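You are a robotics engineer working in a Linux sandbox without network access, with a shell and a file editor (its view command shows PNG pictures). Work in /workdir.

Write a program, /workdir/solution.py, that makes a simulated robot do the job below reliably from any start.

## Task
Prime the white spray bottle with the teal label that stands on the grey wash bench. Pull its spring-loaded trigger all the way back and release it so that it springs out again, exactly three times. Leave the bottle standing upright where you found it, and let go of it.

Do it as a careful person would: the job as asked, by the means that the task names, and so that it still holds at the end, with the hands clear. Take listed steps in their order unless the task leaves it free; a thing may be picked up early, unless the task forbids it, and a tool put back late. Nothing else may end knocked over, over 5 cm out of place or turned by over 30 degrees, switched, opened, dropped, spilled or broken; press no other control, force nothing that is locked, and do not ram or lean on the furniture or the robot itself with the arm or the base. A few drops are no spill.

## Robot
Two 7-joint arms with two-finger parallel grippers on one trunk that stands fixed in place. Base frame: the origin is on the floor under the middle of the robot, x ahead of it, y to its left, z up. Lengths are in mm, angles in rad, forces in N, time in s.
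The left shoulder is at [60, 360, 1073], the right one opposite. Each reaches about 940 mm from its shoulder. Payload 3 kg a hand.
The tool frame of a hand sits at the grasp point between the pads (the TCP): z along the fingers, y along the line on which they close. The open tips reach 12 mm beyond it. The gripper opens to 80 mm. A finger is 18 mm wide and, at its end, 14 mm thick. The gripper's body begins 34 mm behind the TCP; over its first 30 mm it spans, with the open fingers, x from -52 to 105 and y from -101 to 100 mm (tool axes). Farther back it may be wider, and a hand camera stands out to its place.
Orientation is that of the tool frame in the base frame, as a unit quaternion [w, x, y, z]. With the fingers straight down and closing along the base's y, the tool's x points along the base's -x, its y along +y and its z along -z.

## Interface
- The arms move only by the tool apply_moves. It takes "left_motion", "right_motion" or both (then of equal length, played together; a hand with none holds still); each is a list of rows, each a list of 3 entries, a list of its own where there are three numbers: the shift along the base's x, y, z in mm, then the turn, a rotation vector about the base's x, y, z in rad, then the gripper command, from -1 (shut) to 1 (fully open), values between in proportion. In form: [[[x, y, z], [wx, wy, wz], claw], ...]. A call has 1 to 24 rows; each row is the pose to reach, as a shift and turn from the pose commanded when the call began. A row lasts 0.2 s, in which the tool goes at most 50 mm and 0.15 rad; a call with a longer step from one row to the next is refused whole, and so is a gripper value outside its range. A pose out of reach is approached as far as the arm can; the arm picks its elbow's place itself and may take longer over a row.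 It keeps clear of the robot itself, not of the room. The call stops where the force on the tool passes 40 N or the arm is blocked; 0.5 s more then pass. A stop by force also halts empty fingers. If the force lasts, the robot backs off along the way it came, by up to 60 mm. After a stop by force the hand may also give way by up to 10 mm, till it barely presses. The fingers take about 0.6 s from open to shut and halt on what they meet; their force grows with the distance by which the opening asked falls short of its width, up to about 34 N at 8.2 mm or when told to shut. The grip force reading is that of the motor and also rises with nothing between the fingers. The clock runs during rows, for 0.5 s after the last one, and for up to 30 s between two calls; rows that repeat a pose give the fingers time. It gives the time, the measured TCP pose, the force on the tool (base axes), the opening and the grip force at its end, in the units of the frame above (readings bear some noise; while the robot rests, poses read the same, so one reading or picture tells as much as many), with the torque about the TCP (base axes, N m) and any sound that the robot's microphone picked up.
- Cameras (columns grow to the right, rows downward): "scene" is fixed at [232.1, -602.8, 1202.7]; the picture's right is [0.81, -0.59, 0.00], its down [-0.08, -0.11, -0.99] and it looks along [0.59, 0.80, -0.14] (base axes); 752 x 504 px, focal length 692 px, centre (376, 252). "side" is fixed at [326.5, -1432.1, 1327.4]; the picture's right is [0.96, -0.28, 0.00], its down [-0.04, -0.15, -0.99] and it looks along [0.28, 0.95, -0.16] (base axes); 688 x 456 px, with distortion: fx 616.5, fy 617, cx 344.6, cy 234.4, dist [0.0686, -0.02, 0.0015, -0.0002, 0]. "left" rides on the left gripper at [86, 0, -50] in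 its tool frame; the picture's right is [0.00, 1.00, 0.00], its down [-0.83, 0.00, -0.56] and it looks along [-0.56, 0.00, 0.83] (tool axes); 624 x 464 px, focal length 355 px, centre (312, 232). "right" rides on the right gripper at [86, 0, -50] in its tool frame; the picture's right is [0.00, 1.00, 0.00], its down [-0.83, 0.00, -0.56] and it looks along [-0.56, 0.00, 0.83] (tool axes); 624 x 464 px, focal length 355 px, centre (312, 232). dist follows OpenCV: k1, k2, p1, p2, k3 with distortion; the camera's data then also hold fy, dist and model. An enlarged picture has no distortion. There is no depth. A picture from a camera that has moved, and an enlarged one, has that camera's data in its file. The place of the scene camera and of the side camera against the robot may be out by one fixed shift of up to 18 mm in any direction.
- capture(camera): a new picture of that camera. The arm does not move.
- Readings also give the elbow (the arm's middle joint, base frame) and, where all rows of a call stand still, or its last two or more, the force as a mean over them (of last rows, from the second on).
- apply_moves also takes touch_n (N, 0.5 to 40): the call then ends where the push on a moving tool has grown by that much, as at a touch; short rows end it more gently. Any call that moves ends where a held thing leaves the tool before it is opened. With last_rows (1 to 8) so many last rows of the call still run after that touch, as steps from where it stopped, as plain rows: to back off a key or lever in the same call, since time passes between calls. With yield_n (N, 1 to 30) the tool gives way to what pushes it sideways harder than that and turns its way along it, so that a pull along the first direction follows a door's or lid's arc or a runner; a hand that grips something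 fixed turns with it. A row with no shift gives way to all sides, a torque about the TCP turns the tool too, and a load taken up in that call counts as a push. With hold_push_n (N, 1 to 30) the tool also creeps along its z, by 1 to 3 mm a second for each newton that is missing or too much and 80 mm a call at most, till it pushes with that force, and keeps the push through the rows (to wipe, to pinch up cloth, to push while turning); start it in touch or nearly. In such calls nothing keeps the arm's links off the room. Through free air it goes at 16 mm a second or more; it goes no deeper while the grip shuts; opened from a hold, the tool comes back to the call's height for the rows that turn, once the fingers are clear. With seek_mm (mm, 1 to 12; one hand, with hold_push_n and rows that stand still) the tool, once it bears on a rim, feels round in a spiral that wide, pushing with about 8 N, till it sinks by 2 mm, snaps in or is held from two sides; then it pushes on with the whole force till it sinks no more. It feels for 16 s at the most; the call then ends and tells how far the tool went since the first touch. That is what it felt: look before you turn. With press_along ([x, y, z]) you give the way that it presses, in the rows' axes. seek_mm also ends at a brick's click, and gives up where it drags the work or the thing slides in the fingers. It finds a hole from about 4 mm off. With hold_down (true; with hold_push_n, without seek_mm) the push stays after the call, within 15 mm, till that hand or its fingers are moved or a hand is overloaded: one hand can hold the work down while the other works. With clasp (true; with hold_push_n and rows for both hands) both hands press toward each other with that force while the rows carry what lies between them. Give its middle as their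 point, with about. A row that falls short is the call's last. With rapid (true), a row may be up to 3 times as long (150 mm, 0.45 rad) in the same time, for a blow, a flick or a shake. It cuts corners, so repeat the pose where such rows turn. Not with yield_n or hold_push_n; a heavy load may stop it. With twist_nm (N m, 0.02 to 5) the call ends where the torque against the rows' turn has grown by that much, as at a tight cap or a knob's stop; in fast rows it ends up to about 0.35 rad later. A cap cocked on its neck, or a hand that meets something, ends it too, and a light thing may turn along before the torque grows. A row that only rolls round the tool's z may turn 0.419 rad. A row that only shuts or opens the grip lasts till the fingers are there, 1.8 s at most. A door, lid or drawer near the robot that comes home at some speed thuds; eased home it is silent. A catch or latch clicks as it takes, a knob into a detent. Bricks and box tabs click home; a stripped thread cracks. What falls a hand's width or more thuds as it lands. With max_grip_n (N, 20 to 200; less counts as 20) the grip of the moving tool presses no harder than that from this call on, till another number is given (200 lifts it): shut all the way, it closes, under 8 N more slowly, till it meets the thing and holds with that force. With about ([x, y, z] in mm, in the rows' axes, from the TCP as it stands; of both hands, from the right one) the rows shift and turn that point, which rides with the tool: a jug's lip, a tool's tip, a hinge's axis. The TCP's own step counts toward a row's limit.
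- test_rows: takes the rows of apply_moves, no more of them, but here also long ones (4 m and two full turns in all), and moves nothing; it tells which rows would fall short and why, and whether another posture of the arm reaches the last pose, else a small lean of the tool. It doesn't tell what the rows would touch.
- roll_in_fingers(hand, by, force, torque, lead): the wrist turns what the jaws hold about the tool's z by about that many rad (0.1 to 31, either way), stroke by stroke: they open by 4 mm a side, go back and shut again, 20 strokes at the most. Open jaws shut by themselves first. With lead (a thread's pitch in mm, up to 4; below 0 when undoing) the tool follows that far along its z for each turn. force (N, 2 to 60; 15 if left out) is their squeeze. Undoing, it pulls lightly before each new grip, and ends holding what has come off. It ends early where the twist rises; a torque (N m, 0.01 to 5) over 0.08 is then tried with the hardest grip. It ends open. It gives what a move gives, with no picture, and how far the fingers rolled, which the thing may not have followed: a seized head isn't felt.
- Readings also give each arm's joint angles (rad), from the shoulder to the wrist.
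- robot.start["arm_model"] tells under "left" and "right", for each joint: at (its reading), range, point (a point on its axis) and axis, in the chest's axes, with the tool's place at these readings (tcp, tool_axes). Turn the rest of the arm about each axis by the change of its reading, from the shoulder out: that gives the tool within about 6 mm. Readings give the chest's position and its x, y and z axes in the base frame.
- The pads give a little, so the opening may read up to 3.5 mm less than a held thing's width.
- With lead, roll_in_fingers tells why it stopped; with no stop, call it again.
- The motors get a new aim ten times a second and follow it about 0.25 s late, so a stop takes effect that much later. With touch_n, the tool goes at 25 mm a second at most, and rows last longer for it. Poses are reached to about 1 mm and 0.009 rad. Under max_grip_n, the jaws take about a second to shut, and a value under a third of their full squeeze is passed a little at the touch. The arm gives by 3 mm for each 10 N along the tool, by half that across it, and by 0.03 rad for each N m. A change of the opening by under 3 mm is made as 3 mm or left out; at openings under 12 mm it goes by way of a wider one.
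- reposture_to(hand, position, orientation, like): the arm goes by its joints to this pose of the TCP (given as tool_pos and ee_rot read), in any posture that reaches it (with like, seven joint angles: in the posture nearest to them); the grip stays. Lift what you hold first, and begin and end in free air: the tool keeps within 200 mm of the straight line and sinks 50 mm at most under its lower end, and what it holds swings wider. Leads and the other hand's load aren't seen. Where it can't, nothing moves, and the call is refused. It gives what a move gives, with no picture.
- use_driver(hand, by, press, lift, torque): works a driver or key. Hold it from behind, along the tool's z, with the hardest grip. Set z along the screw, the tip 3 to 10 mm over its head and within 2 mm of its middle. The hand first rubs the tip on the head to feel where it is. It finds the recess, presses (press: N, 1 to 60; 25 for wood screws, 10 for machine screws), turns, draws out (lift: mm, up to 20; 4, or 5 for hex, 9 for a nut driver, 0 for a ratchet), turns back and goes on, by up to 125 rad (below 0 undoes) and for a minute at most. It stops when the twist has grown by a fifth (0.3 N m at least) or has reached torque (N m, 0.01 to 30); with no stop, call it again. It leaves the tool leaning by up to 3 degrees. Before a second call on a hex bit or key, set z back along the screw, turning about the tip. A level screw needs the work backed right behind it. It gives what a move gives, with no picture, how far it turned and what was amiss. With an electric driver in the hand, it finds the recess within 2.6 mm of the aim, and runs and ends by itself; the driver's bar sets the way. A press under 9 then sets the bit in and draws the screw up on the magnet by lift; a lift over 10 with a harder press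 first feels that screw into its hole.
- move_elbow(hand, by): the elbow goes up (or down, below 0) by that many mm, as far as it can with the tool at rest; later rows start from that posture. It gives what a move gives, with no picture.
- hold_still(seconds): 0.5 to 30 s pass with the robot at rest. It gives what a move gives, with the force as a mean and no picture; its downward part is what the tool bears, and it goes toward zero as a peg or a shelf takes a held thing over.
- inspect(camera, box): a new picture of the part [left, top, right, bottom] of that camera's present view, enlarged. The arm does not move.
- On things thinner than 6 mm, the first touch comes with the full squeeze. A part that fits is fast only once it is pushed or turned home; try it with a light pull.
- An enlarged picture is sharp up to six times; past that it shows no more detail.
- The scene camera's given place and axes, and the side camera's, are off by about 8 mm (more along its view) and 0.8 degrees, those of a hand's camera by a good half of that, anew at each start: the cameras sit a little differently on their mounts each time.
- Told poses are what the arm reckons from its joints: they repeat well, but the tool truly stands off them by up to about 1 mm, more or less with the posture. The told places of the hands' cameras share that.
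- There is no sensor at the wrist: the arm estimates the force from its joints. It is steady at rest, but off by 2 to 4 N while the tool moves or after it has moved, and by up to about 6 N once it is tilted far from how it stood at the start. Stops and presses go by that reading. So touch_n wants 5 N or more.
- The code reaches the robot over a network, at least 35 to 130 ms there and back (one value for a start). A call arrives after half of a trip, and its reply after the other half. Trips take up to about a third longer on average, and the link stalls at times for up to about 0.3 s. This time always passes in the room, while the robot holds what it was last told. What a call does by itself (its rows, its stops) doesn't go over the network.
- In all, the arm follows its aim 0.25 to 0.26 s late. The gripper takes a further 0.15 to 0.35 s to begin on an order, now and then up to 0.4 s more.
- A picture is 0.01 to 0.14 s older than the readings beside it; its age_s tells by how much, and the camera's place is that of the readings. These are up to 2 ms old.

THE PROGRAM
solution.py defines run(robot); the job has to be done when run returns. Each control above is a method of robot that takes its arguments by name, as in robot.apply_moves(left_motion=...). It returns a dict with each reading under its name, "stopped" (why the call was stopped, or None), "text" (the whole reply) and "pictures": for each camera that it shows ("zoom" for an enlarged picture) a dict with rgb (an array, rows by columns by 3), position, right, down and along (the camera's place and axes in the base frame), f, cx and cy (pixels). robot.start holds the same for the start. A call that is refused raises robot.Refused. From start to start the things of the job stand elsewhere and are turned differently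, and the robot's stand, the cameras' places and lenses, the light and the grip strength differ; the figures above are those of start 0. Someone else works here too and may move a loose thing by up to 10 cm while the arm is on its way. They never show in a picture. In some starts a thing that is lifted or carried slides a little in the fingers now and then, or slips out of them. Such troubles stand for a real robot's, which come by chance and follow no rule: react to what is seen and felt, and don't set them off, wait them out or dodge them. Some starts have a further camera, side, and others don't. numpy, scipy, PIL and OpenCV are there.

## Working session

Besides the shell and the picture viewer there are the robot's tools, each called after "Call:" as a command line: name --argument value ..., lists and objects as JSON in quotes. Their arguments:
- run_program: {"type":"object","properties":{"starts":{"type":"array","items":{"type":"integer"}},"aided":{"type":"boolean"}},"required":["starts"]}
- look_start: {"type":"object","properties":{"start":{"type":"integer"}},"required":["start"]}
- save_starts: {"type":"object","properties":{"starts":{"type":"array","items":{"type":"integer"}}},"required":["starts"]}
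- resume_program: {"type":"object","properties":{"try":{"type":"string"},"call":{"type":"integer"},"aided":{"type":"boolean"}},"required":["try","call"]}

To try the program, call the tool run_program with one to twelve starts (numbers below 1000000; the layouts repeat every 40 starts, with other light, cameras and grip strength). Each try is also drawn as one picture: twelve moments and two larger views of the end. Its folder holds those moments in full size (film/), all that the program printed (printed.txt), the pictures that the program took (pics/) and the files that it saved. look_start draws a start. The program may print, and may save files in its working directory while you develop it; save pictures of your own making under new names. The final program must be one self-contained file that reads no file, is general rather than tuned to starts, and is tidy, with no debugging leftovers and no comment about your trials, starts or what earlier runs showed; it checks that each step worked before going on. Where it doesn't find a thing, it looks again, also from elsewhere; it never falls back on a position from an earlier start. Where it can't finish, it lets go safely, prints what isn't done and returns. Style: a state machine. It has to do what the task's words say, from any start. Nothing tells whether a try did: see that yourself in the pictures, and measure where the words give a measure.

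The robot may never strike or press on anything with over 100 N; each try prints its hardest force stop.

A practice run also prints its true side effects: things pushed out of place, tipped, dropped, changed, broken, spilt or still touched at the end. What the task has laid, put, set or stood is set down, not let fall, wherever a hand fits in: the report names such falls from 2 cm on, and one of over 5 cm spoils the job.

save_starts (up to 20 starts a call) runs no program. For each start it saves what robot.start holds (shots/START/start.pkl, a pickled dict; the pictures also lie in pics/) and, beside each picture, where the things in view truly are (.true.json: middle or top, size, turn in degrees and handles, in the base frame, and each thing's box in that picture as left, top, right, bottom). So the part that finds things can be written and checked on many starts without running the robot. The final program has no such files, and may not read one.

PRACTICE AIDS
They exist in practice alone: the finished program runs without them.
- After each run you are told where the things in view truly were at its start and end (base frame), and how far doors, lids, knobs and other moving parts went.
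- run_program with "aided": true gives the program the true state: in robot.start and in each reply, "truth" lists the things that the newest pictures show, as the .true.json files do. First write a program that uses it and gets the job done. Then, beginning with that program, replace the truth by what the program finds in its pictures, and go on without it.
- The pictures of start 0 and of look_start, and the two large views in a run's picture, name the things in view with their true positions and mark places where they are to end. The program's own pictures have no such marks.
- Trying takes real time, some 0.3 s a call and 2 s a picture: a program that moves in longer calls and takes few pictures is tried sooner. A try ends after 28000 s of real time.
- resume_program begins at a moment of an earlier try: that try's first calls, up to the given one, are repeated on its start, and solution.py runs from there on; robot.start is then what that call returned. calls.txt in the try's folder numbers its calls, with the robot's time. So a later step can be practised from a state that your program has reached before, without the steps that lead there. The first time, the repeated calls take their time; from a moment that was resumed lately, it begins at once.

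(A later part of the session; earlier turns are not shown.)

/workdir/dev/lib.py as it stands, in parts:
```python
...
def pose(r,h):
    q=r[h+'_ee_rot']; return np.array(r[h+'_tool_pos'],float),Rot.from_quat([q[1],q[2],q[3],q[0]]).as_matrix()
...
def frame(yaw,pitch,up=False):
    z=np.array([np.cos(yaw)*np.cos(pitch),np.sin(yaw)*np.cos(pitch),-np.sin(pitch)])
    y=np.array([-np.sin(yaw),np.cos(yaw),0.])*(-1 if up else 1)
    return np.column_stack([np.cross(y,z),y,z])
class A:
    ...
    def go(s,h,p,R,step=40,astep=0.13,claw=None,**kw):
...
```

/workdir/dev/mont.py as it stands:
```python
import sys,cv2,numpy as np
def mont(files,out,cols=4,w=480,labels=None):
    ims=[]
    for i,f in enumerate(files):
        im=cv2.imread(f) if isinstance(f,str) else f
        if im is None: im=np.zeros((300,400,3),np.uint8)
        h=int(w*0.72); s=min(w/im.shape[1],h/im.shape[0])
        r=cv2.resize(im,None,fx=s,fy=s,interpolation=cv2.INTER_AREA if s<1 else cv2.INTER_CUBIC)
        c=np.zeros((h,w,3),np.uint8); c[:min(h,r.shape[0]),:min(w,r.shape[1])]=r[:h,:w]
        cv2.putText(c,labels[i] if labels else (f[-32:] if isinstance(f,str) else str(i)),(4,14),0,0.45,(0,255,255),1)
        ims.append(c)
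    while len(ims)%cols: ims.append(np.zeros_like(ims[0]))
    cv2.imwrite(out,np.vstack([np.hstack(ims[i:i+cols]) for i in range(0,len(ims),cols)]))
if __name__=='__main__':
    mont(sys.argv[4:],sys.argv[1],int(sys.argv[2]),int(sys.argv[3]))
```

View /workdir/dev/m.png

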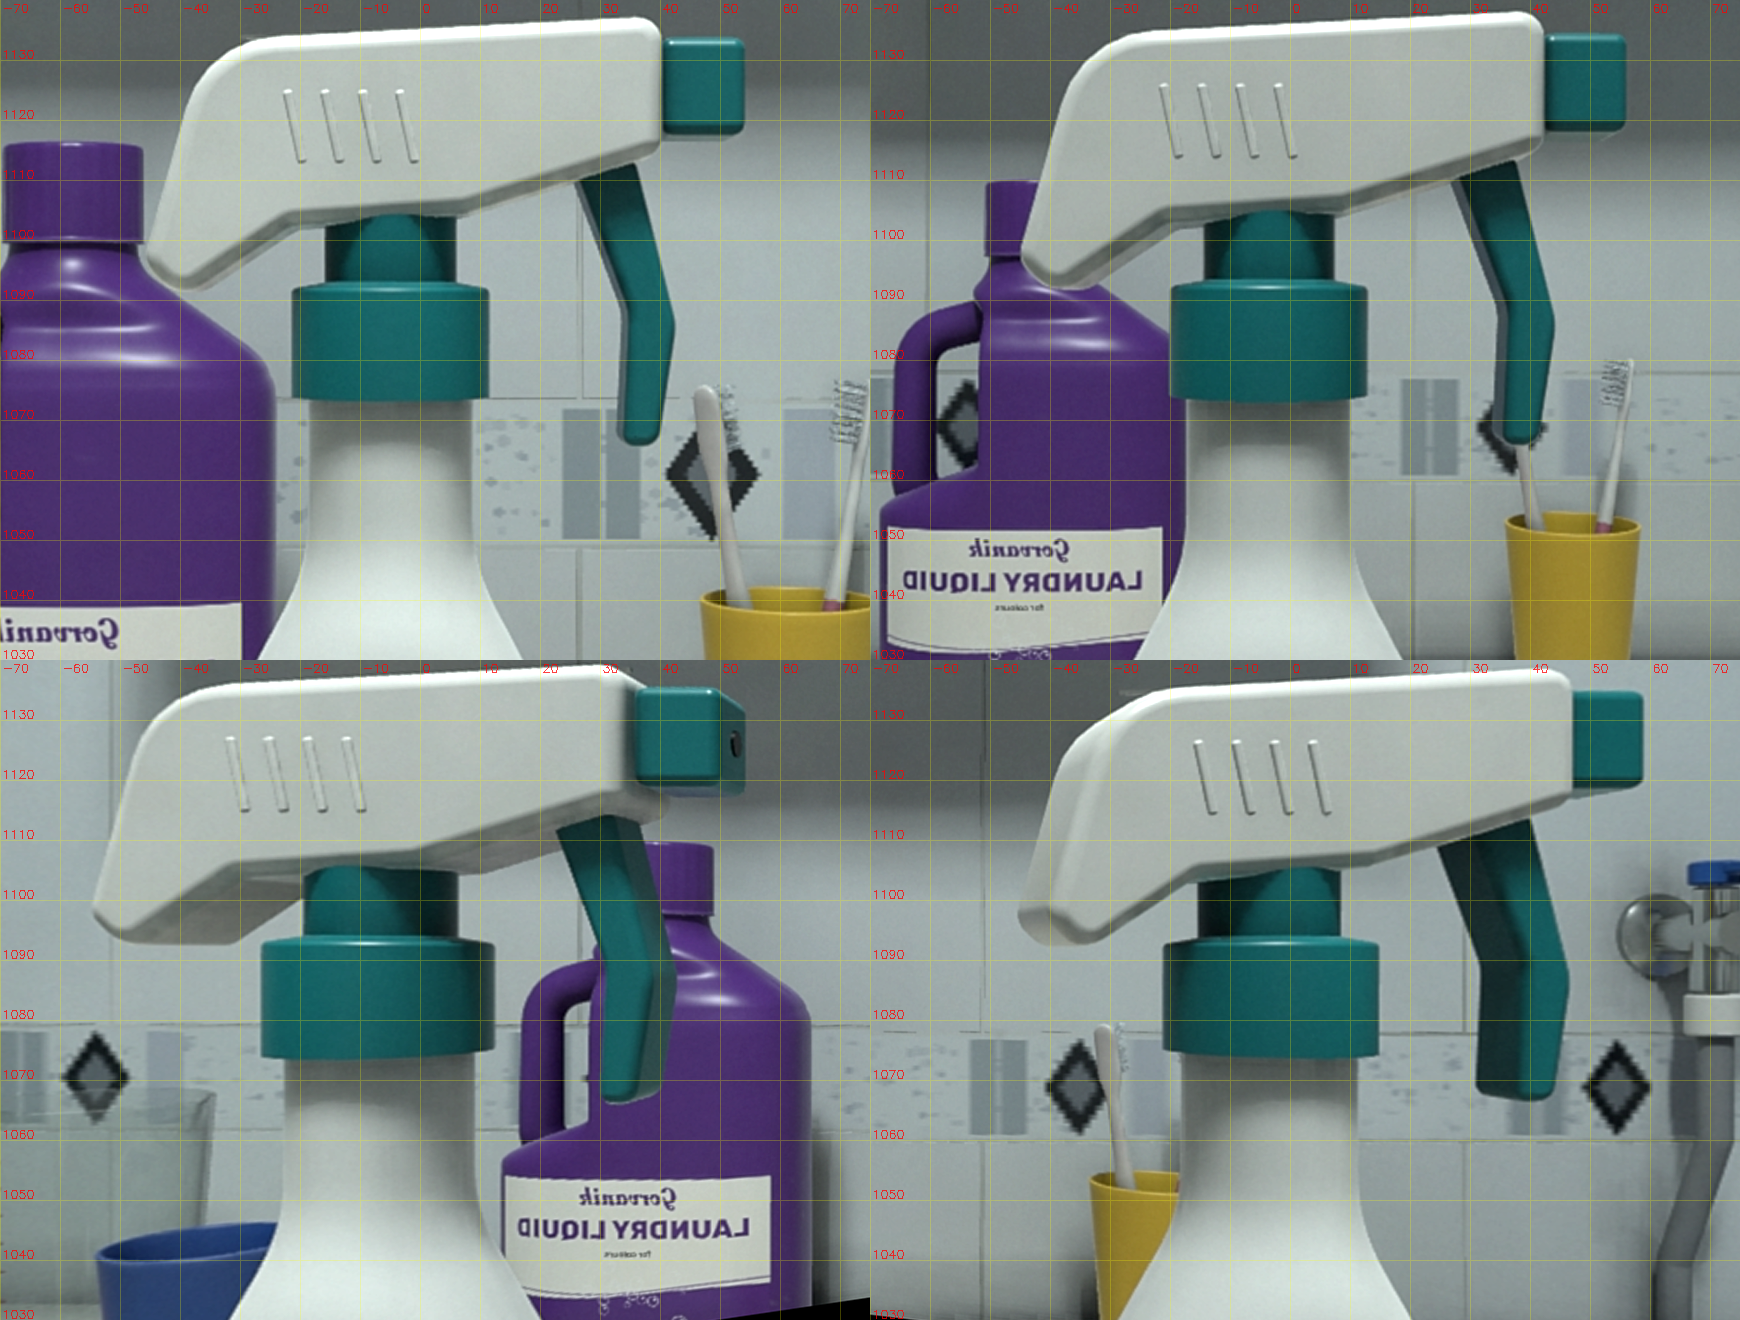

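```bash
cd /workdir; cat dev/lib.py > solution.py; cat >> solution.py <<'E'
def run(robot):
    a=A(robot); log=[]
    T={t['name']:t for t in robot.start['truth']}
    piv=np.array(T['spray bottle trigger']['pivot']); n=np.array([-1,1,0])/2**.5
    neck=piv-35*n; neck[2]=1069
    R=frame(np.radians(45),np.radians(10))
    def shot(name,box=None,cam='right'):
        r=robot.capture(camera=cam) if box is None else robot.inspect(camera=cam,box=box)
        log.append((name,r,a.r))
        tr=[t for t in r['truth'] if 'spray' in t['name']]
        print(name,a.r['right_gripper_width'],a.r['right_finger_force'],a.r['right_contact_force'],[(t.get('now'),t['centre'],t.get('tilt'),t.get('yaw')) for t in tr],a.r.get('sound'))
    c=lambda w:w/40-1
    tcp=lambda w,gap:neck+n*(-16.5-gap+w/2)
    p=tcp(80,8)
    a.go('right',p-R[:,2]*150,R); shot('far')
    shot('fl',[70,340,230,464]); shot('fr',[394,340,554,464])
    for w in (40,10):
        a.go('right',p-R[:,2]*150,R,claw=c(w)); a.r=robot.hold_still(seconds=1); shot('w%d'%w,[180,300,444,464])
    a.go('right',p-R[:,2]*60,R,claw=1); a.r=robot.hold_still(seconds=1); shot('near')
    a.go('right',p-R[:,2]*30,R); shot('near2')
    a.go('right',p,R,step=10); shot('in')
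    for w in (68,64,60,56,52,48,44,40,0,50,56,62,68):
        a.go('right',tcp(max(w,50),1),R,claw=c(w)); a.r=robot.hold_still(seconds=.8); shot('w%d'%w)
        if w==0: print(a.r['text'])
    a.go('right',p,R,claw=1);a.r=robot.hold_still(seconds=.8)
    a.go('right',p-R[:,2]*150,R); shot('end')
    pickle.dump(log,open('log.pkl','wb'))
E
```

```text
(no output)
```

Call:
run_program --starts '[0]' --aided true

```text
start 0: the program ran to its end; ended at 52 s after 60 calls; force stops 0; side effects: spray trigger was pressed out of turn; picture: runs/004_start0/film.png
truly, at the start (base frame, mm): spray bottle trigger middle [842.0, 7.0, 1085.0], turned to -0.0 degrees (shut 0.0, open 20.0); washing machine start button middle [578.0, 246.0, 760.0], slid to -0.0 (shut 0.0, open 2.0); spray bottle middle [868.0, -19.0, 995.0], turned -45.0 degrees; washing machine power button middle [504.0, 320.0, 760.0], slid to -0.0 (shut 0.0, open 2.0)
truly, at the end (base frame, mm): spray bottle trigger middle [840.0, 7.0, 1085.0], turned to -0.0 degrees (shut 0.0, open 20.0); spray bottle middle [866.0, -18.0, 995.0], turned -44.0 degrees; washing machine start button middle [578.0, 246.0, 760.0], slid to -0.0 (shut 0.0, open 2.0); washing machine power button middle [504.0, 320.0, 760.0], slid to -0.0 (shut 0.0, open 2.0); nail brush middle [1068.0, -7.0, 877.0], turned -35.0 degrees
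truly, parts that move: spray bottle trigger turns from 0 (shut) to 20 (open) degrees: -0 at the start, -0 to 20 on the way, -0 at the end; washing machine start button slides from 0 (shut) to 2 (open) mm: -0 at the start, -0 to -0 on the way, -0 at the end; washing machine power button slides from 0 (shut) to 2 (open) mm: -0 at the start, -0 to -0 on the way, -0 at the end
.0], 1, -45.0)] None
go right [ 864.4  -15.4 1069. ] err [-0.1  0.2  0.4] 0.004 None [0.412, 0.794, -0.024, 1.194, 2.1, 0.449, -2.199] [0.2, -0.7, 5.5] []
w0 52.4 33.6 [0.5, -0.7, 5.8] [(20.0, [850.0, -1.0, 1086.0], None, None), (None, [869.0, -20.0, 995.0], 1, -45.0)] None
time: 37.0
left_tool_pos: [591.4, 170.2, 1090.4]
left_ee_rot: [0.0, 0.0, 1.0, 0.0]
left_contact_force: [1.8, 1.7, 0.0]
left_mean force: [1.81, 1.73, -0.16]
left_wrist_torque: [-0.06, 0.13, 0.08]
left_gripper_width: 80.2
left_finger_force: 0.1
left_joint angles: [0.23, 0.037, 0.113, 1.974, -0.005, 1.131, 0.347]
left_elbow: [149.1, 330.0, 1386.1]
right_tool_pos: [864.4, -15.2, 1069.4]
right_ee_rot: [0.595, -0.292, 0.708, 0.245]
right_contact_force: [0.5, -0.7, 5.8]
right_mean force: [0.43, -0.65, 5.77]
right_wrist_torque: [-0.52, -0.31, 0.37]
right_gripper_width: 52.4
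right_finger_force: 33.6
right_joint angles: [0.412, 0.794, -0.024, 1.194, 2.1, 0.449, -2.199]
right_elbow: [320.1, -249.1, 1236.0]
chest position: [-0.2, -0.1, 1073.1]
chest axes: [[1.0, 0.0, 0.0002], [0.0, 1.0, 0.0], [-0.0002, 0.0, 1.0]]
go right [ 864.4  -15.4 1069. ] err [ 0.2 -0.2  0.5] 0.003 None [0.41, 0.794, -0.024, 1.196, 2.091, 0.454, -2.192] [0.3, -1.2, 4.8] []
w50 52.4 20.6 [0.4, -1.2, 4.8] [(20.0, [850.0, -1.0, 1086.0], None, None), (None, [869.0, -21.0, 995.0], 1, -45.0)] None
go right [ 862.3  -13.3 1069. ] err [-0.1 -0.6 -2.8] 0.003 None [0.41, 0.789, -0.021, 1.206, 2.103, 0.454, -2.204] [-0.7, -1.8, 1.1] []
w56 54.7 10.3 [-0.6, -2.2, -0.6] [(14.3, [846.0, 2.0, 1085.0], None, None), (None, [868.0, -20.0, 995.0], 0, -44.0)] None
go right [ 860.2  -11.2 1069. ] err [-0.7  0.5  0.3] 0.005 None [0.417, 0.782, -0.019, 1.21, 2.1, 0.443, -2.199] [1.6, -1.3, 3.0] []
w62 59.7 8.5 [0.3, -1.9, 2.1] [(6.2, [843.0, 4.0, 1086.0], None, None), (None, [867.0, -19.0, 995.0], 1, -44.0)] None
go right [ 858.1   -9.1 1069. ] err [-0.3 -0.2  0.6] 0.006 None [0.415, 0.778, -0.016, 1.216, 2.121, 0.447, -2.218] [-0.1, -1.5, 1.0] []
w68 68.4 0.1 [-0.1, -1.5, 1.0] [(-0.0, [840.0, 7.0, 1085.0], None, None), (None, [866.0, -18.0, 995.0], 0, -44.0)] None
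go right [ 858.8   -9.8 1069. ] err [ 0.3  0.2 -0.4] 0.006 None [0.417, 0.782, -0.019, 1.211, 2.103, 0.442, -2.203] [-0.4, -1.1, 1.5] []
go right [ 754.3 -114.2 1095. ] err [-0.2 -0.2  0.3] 0.006 None [0.304, 0.314, -0.024, 1.868, 2.211, 0.642, -2.407] [1.1, 0.6, 3.4] []
end 80.2 0.0 [1.1, 0.6, 3.4] [(-0.0, [840.0, 7.0, 1085.0], None, None), (None, [866.0, -18.0, 995.0], 0, -44.0)] None
```

```bash
cd /workdir; grep -E '^(w[0-9]|far|near|in|end)' runs/004_start0/printed.txt;  ls runs/004_start0/pics/*png | wc -l; python3 dev/mont.py dev/m.png 4 480 $(ls runs/004_start0/pics/*png | tail -n +5 | head -20)
```

```text
far 80.2 0.1 [0.4, -1.2, 2.9] [(-0.0, [842.0, 7.0, 1085.0], None, None), (None, [868.0, -19.0, 995.0], 0, -45.0)] None
w40 39.9 0.0 [1.8, 0.0, 2.8] [(-0.0, [842.0, 7.0, 1085.0], None, None), (None, [868.0, -19.0, 995.0], 0, -45.0)] None
w10 9.9 0.1 [0.6, -0.2, 3.5] [(-0.0, [842.0, 7.0, 1085.0], None, None), (None, [868.0, -19.0, 995.0], 0, -45.0)] None
near 80.2 0.2 [2.1, 0.5, 2.2] [(-0.0, [842.0, 7.0, 1085.0], None, None), (None, [868.0, -19.0, 995.0], 0, -45.0)] None
near2 80.2 0.1 [1.5, -1.2, 1.8] [(-0.0, [842.0, 7.0, 1085.0], None, None), (None, [868.0, -19.0, 995.0], 0, -45.0)] None
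in 80.2 0.0 [1.5, 1.7, 2.6] [(-0.0, [842.0, 7.0, 1085.0], None, None), (None, [868.0, -19.0, 995.0], 0, -45.0)] None
w68 68.0 0.1 [1.9, 0.9, 2.9] [(-0.0, [842.0, 7.0, 1085.0], None, None), (None, [868.0, -19.0, 995.0], 0, -45.0)] None
w64 64.2 1.0 [2.2, 0.5, 2.1] [(-0.0, [842.0, 7.0, 1085.0], None, None), (None, [868.0, -19.0, 995.0], 0, -45.0)] None
w60 58.1 8.2 [-0.5, -0.6, 1.2] [(9.3, [846.0, 4.0, 1085.0], None, None), (None, [869.0, -19.0, 995.0], 0, -45.0)] None
w56 55.5 10.6 [-1.0, -1.8, 2.1] [(14.9, [848.0, 2.0, 1085.0], None, None), (None, [869.0, -19.0, 995.0], 0, -45.0)] None
w52 52.4 19.5 [-0.9, 0.4, 3.2] [(20.0, [849.0, 0.0, 1086.0], None, None), (None, [869.0, -20.0, 995.0], 0, -45.0)] None
w48 52.4 19.2 [-0.2, 0.0, 3.1] [(20.0, [849.0, -1.0, 1086.0], None, None), (None, [869.0, -20.0, 995.0], 1, -44.0)] None
w44 52.4 33.4 [0.1, -0.3, 3.2] [(20.0, [849.0, -1.0, 1086.0], None, None), (None, [869.0, -20.0, 995.0], 1, -44.0)] None
w40 52.4 33.9 [-0.9, 0.0, 3.5] [(20.0, [850.0, 0.0, 1086.0], None, None), (None, [870.0, -20.0, 995.0], 1, -45.0)] None
w0 52.4 33.6 [0.5, -0.7, 5.8] [(20.0, [850.0, -1.0, 1086.0], None, None), (None, [869.0, -20.0, 995.0], 1, -45.0)] None
w50 52.4 20.6 [0.4, -1.2, 4.8] [(20.0, [850.0, -1.0, 1086.0], None, None), (None, [869.0, -21.0, 995.0], 1, -45.0)] None
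w56 54.7 10.3 [-0.6, -2.2, -0.6] [(14.3, [846.0, 2.0, 1085.0], None, None), (None, [868.0, -20.0, 995.0], 0, -44.0)] None
w62 59.7 8.5 [0.3, -1.9, 2.1] [(6.2, [843.0, 4.0, 1086.0], None, None), (None, [867.0, -19.0, 995.0], 1, -44.0)] None
w68 68.4 0.1 [-0.1, -1.5, 1.0] [(-0.0, [840.0, 7.0, 1085.0], None, None), (None, [866.0, -18.0, 995.0], 0, -44.0)] None
end 80.2 0.0 [1.1, 0.6, 3.4] [(-0.0, [840.0, 7.0, 1085.0], None, None), (None, [866.0, -18.0, 995.0], 0, -44.0)] None
26
```

View /workdir/dev/m.png

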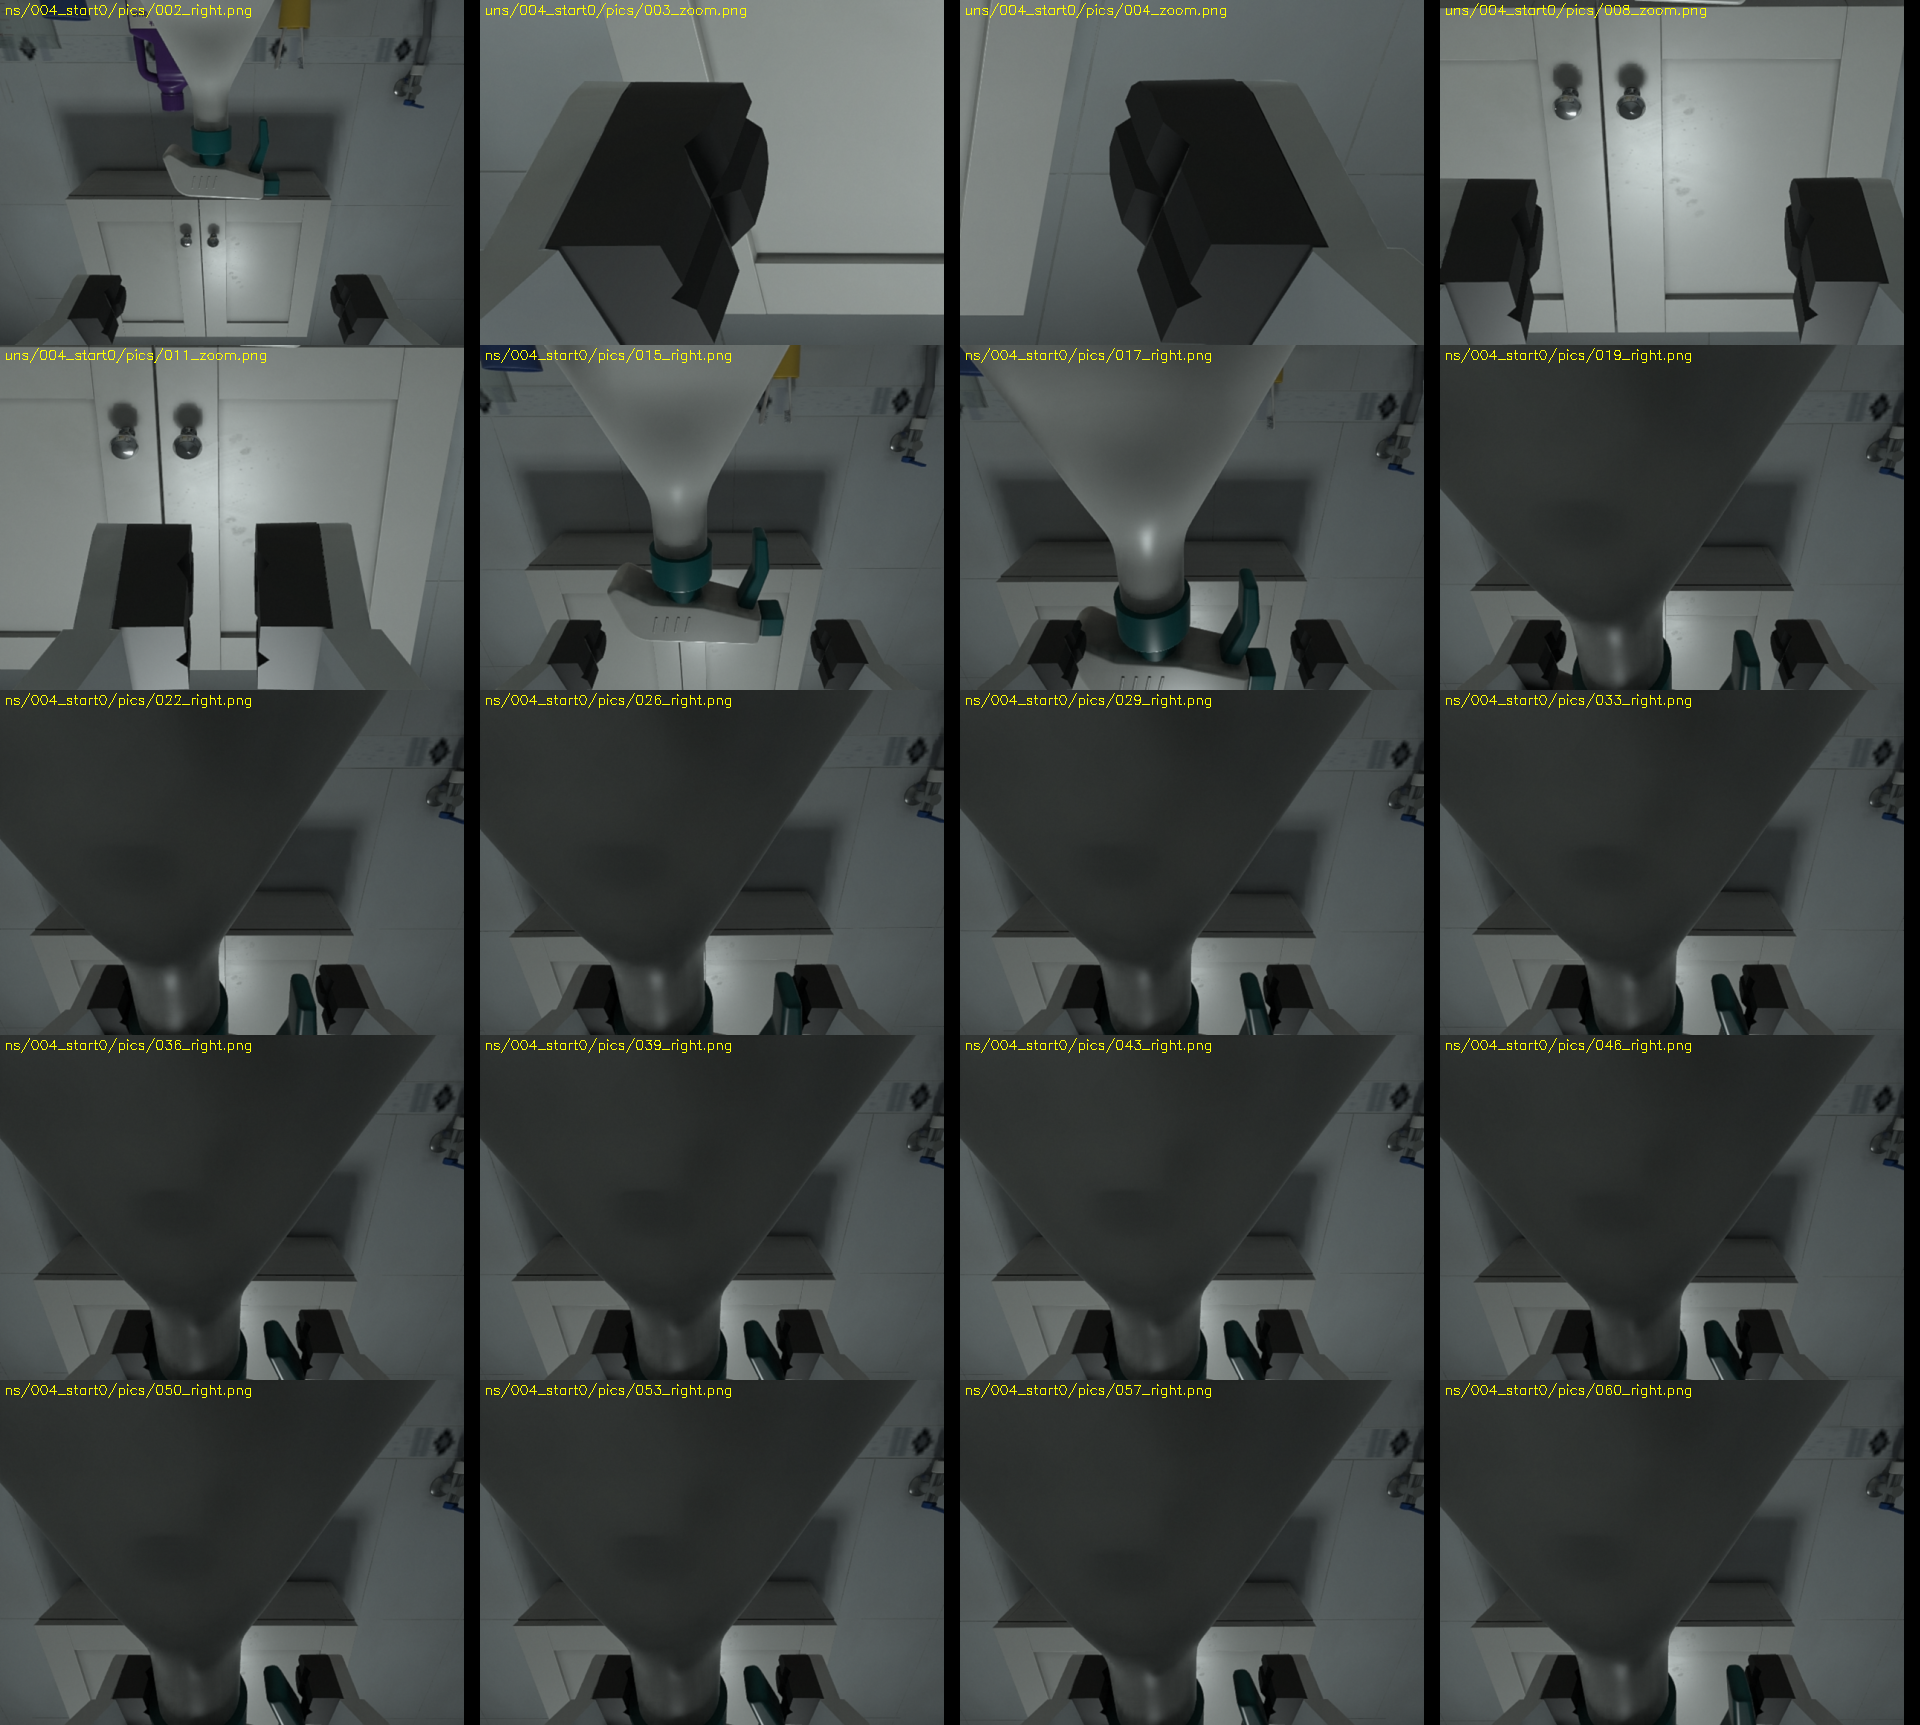

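View /workdir/runs/004_start0/film.png

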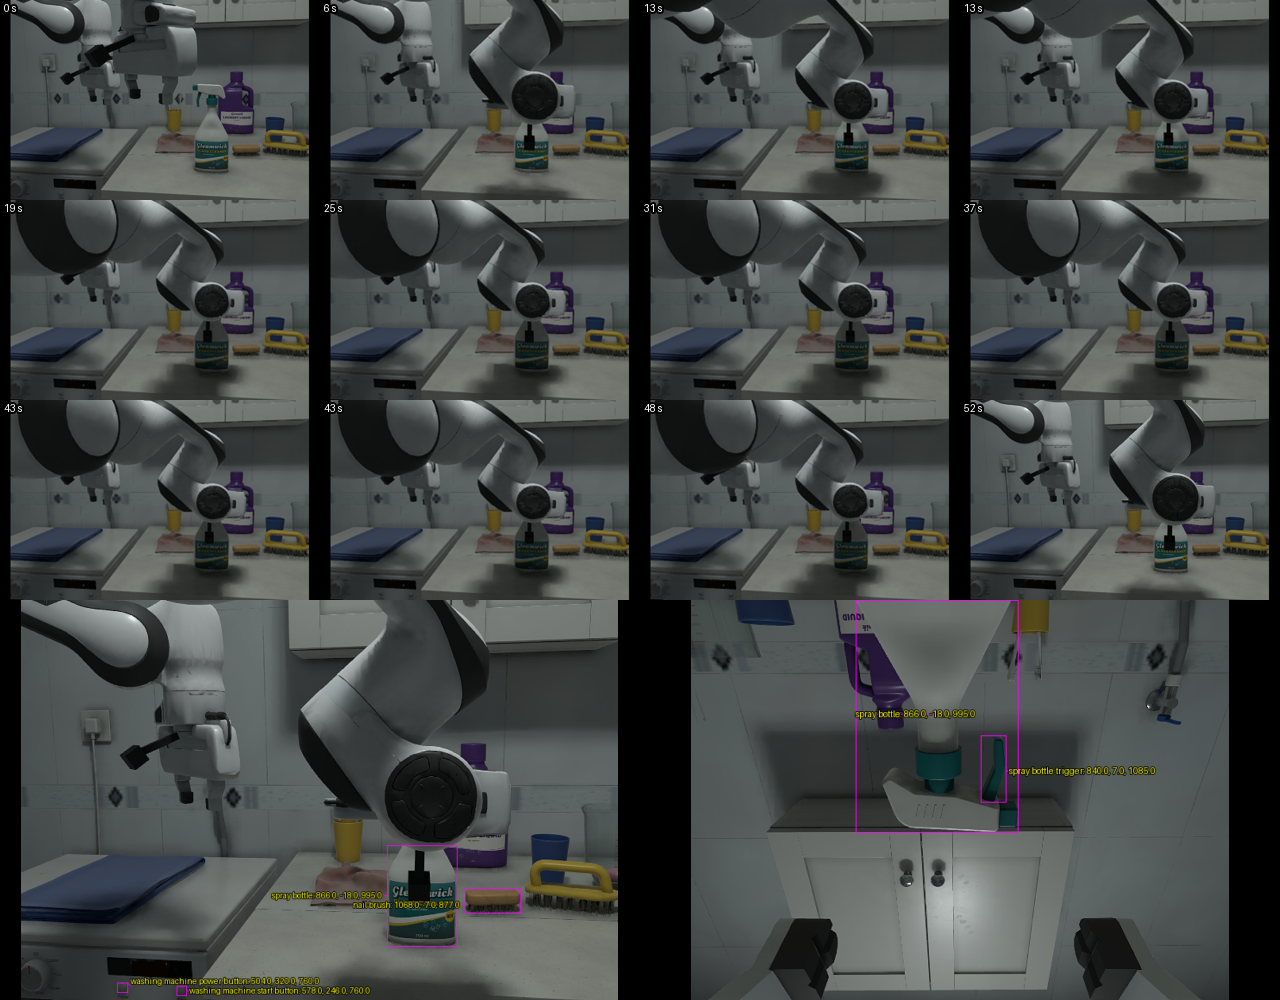

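```bash
cd /workdir; cat dev/lib.py > solution.py; cat >> solution.py <<'E'
def run(robot):
    a=A(robot); log=[]
    T={t['name']:t for t in robot.start['truth']}
    piv=np.array(T['spray bottle trigger']['pivot']); n=np.array([-1,1,0])/2**.5
    neck=piv-35*n; neck[2]=1069
    R=frame(np.radians(45),np.radians(10))
    def shot(name,box=None,cam='right'):
        r=robot.capture(camera=cam) if box is None else robot.inspect(camera=cam,box=box)
        log.append((name,r,a.r))
        tr=[t for t in r['truth'] if 'spray' in t['name']]
        print('S',name,a.r['right_gripper_width'],a.r['right_finger_force'],a.r['right_contact_force'],[(t.get('now'),t['centre'],t.get('tilt'),t.get('yaw')) for t in tr],[l for l in a.r['text'].split('\n') if not l.startswith(('left','right','chest','time'))])
    c=lambda w:w/40-1
    tcp=lambda w,gap:neck+n*(-16.5-gap+w/2)
    p=tcp(80,8)
    a.go('right',p-R[:,2]*150,R); shot('far')
    a.go('right',p-R[:,2]*60,R,claw=1); shot('near')
    a.go('right',p,R,step=10); shot('in')
    a.go('right',tcp(70,2),R,claw=c(70)); shot('ready')
    for k in range(3):
        rows=[[(n*(max(w,52)-70)/2+n*(2 if w<66 else 1)).tolist(),[0,0,0],c(w)] for w in (66,62,58,54,50,46,42,42,42)]
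        a.r=robot.apply_moves(right_motion=rows); shot('pulled')
        rows=[[(n*(max(w,52)-52)/2-n*(2 if w>66 else 0)).tolist(),[0,0,0],c(w)] for w in (50,54,58,62,66,70,70,70)]
        a.r=robot.apply_moves(right_motion=rows); shot('released')
    a.go('right',p,R,claw=1);a.r=robot.hold_still(seconds=.8)
    a.go('right',p-R[:,2]*150,R); shot('end')
    pickle.dump(log,open('log.pkl','wb'))
E
```

```text
(no output)
```

Call:
run_program --starts '[0]' --aided true

```text
start 0: the program ran to its end; ended at 25 s after 24 calls; force stops 0; side effects: none; picture: runs/005_start0/film.png
truly, at the start (base frame, mm): spray bottle trigger middle [842.0, 7.0, 1085.0], turned to -0.0 degrees (shut 0.0, open 20.0); washing machine start button middle [578.0, 246.0, 760.0], slid to -0.0 (shut 0.0, open 2.0); spray bottle middle [868.0, -19.0, 995.0], turned -45.0 degrees; washing machine power button middle [504.0, 320.0, 760.0], slid to -0.0 (shut 0.0, open 2.0)
truly, at the end (base frame, mm): spray bottle trigger middle [837.0, 10.0, 1085.0], turned to -0.0 degrees (shut 0.0, open 20.0); spray bottle middle [863.0, -15.0, 995.0], turned -45.0 degrees; washing machine start button middle [578.0, 246.0, 760.0], slid to -0.0 (shut 0.0, open 2.0); washing machine power button middle [504.0, 320.0, 760.0], slid to -0.0 (shut 0.0, open 2.0); nail brush middle [1068.0, -7.0, 877.0], turned -35.0 degrees
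truly, parts that move: spray bottle trigger turns from 0 (shut) to 20 (open) degrees: -0 at the start, -0 to 19.6 on the way, -0 at the end; washing machine start button slides from 0 (shut) to 2 (open) mm: -0 at the start, -0 to -0 on the way, -0 at the end; washing machine power button slides from 0 (shut) to 2 (open) mm: -0 at the start, -0 to -0 on the way, -0 at the end
 [ 754.3 -114.2 1095. ] err [0.5 0.3 0.4] 0.004 None [0.314, 0.316, -0.033, 1.864, 2.218, 0.635, -2.407] [0.6, -1.2, 2.8] []
S far 80.2 0.1 [0.6, -1.2, 2.8] [(-0.0, [842.0, 7.0, 1085.0], None, None), (None, [868.0, -19.0, 995.0], 0, -45.0)] []
go right [ 817.   -51.6 1079.4] err [-0.4 -1.3  0.6] 0.0 None [0.372, 0.571, -0.017, 1.518, 2.197, 0.529, -2.337] [0.3, -2.4, 2.9] []
S near 80.2 0.1 [0.3, -2.4, 2.9] [(-0.0, [842.0, 7.0, 1085.0], None, None), (None, [868.0, -19.0, 995.0], 0, -45.0)] []
go right [ 858.8   -9.8 1069. ] err [-0.4  1.1 -1.3] 0.004 None [0.422, 0.784, -0.023, 1.211, 2.11, 0.443, -2.208] [0.6, -0.9, 1.9] []
S in 80.2 0.1 [0.6, -0.9, 1.9] [(-0.0, [842.0, 7.0, 1085.0], None, None), (None, [868.0, -19.0, 995.0], 0, -45.0)] []
go right [ 858.1   -9.1 1069. ] err [0.4 0.1 0.5] 0.004 None [0.422, 0.782, -0.023, 1.211, 2.107, 0.442, -2.204] [1.6, -0.9, 2.7] []
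S ready 69.9 0.1 [1.6, -0.9, 2.7] [(-0.0, [842.0, 7.0, 1085.0], None, None), (None, [868.0, -19.0, 995.0], 0, -45.0)] []
S pulled 53.6 10.4 [-1.3, -0.2, 3.7] [(18.8, [847.0, 1.0, 1086.0], None, None), (None, [867.0, -19.0, 995.0], 1, -45.0)] ['heard: click', 'stopped in row 4 (right hand): the held thing left the tool; the commanded pose is now the measured one']
S released 70.3 0.0 [0.3, -2.2, 3.4] [(-0.0, [840.0, 8.0, 1085.0], None, None), (None, [866.0, -18.0, 995.0], 0, -45.0)] []
S pulled 53.2 11.3 [-1.4, -1.2, 3.1] [(19.6, [846.0, 2.0, 1085.0], None, None), (None, [866.0, -18.0, 995.0], 0, -45.0)] ['heard: click', 'stopped in row 4 (right hand): the held thing left the tool; the commanded pose is now the measured one']
S released 69.5 0.0 [0.6, -1.1, 2.0] [(-0.0, [839.0, 8.0, 1085.0], None, None), (None, [865.0, -17.0, 995.0], 0, -45.0)] []
S pulled 59.3 8.0 [0.8, 0.4, 1.5] [(-0.0, [840.0, 8.0, 1086.0], None, None), (None, [866.0, -18.0, 995.0], 0, -45.0)] ['stopped in row 2 (right hand): the held thing left the tool; the commanded pose is now the measured one']
S released 69.9 0.0 [-0.3, -1.8, 3.3] [(-0.0, [837.0, 10.0, 1085.0], None, None), (None, [863.0, -15.0, 995.0], 0, -45.0)] ['heard: click']
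go right [ 858.8   -9.8 1069. ] err [ 0.4  0.1 -0.2] 0.006 None [0.419, 0.784, -0.021, 1.211, 2.103, 0.449, -2.208] [0.0, -1.0, 1.8] []
go right [ 754.3 -114.2 1095. ] err [ 0.2 -0.1  0.3] 0.006 None [0.307, 0.316, -0.024, 1.866, 2.22, 0.641, -2.409] [0.6, -0.2, 3.5] []
S end 80.2 0.0 [0.6, -0.2, 3.5] [(-0.0, [837.0, 10.0, 1085.0], None, None), (None, [863.0, -15.0, 995.0], 0, -45.0)] []
```

```bash
cd /workdir; cat dev/lib.py > solution.py; cat >> solution.py <<'E'
def run(robot):
    a=A(robot); log=[]
    st={}
    def upd(r):
        for t in r['truth']:
            if t['name']=='spray bottle trigger':
                ax=np.array(t['axis']); ax/=np.linalg.norm(ax); n=np.cross([0,0,-1.],ax); n/=np.linalg.norm(n)
                neck=np.array(t['pivot'])-35*n; neck[2]=1069
                if 'neck' in st and np.linalg.norm(neck-st['neck'])>6: print('MOVED',st['neck'].round(),neck.round(),n.round(2),a.r['time'],a.r['right_tool_pos'])
                st['neck']=neck; st['n']=n; st['yaw']=np.arctan2(n[1],n[0])-np.pi/2
    def shot(name,box=None,cam='right'):
        r=robot.capture(camera=cam) if box is None else robot.inspect(camera=cam,box=box)
        log.append((name,r,a.r)); upd(r)
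        tr=[t for t in r['truth'] if 'spray' in t['name']]
        if name[0] in 'pre': print('S',name,a.r['right_gripper_width'],a.r['right_finger_force'],[(t.get('now'),t['centre'],t.get('tilt'),t.get('yaw')) for t in tr],[l for l in a.r['text'].split('\n') if not l.startswith(('left','right','chest','time'))])
    upd(robot.start)
    c=lambda w:w/40-1
    tcp=lambda w,gap:st['neck']+st['n']*(-16.5-gap+w/2)
    p0,_=pose(robot.start,'right')
    a.go('right',[min(p0[0],540),p0[1],1160],frame(np.radians(30),np.radians(45))); shot('survey')
    for name,pitch,d in (('mid',30,200),('close',10,120),('near',10,60)):
        for _ in range(3):
            R=frame(st['yaw'],np.radians(pitch)); p=tcp(80,8)
            a.go('right',p-R[:,2]*d,R); shot(name)
            if np.linalg.norm(p-tcp(80,8))<5: break
        if name=='close': shot('fingers',[80,340,544,464])
    a.go('right',p,R,step=10); shot('in')
    a.go('right',tcp(68,2),R,claw=c(68))
    neck,n=st['neck'],st['n']
    tcp=lambda w,gap:neck+n*(-16.5-gap+w/2)
    for k in range(3):
        for w in (62,57,52):
            a.go('right',tcp(w,0),R,claw=c(w)); print('  ',a.r['right_gripper_width'],a.r['right_finger_force'],a.r.get('heard'))
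        a.go('right',tcp(52,0),R,claw=c(42)); print('  ',a.r['right_gripper_width'],a.r['right_finger_force'],a.r.get('heard'))
        if k==0: shot('pulled')
        for w in (57,62,68):
            a.go('right',tcp(w,0 if w<64 else 2),R,claw=c(w)); print('  ',a.r['right_gripper_width'],a.r['right_finger_force'],a.r.get('heard'))
        if k==0: shot('released')
    a.go('right',p,R,claw=1);a.r=robot.hold_still(seconds=.8)
    a.go('right',p-R[:,2]*150,R); shot('end')
    pickle.dump(log,open('log.pkl','wb'))
    print('-'*1500)
E
```

```text
(no output)
```

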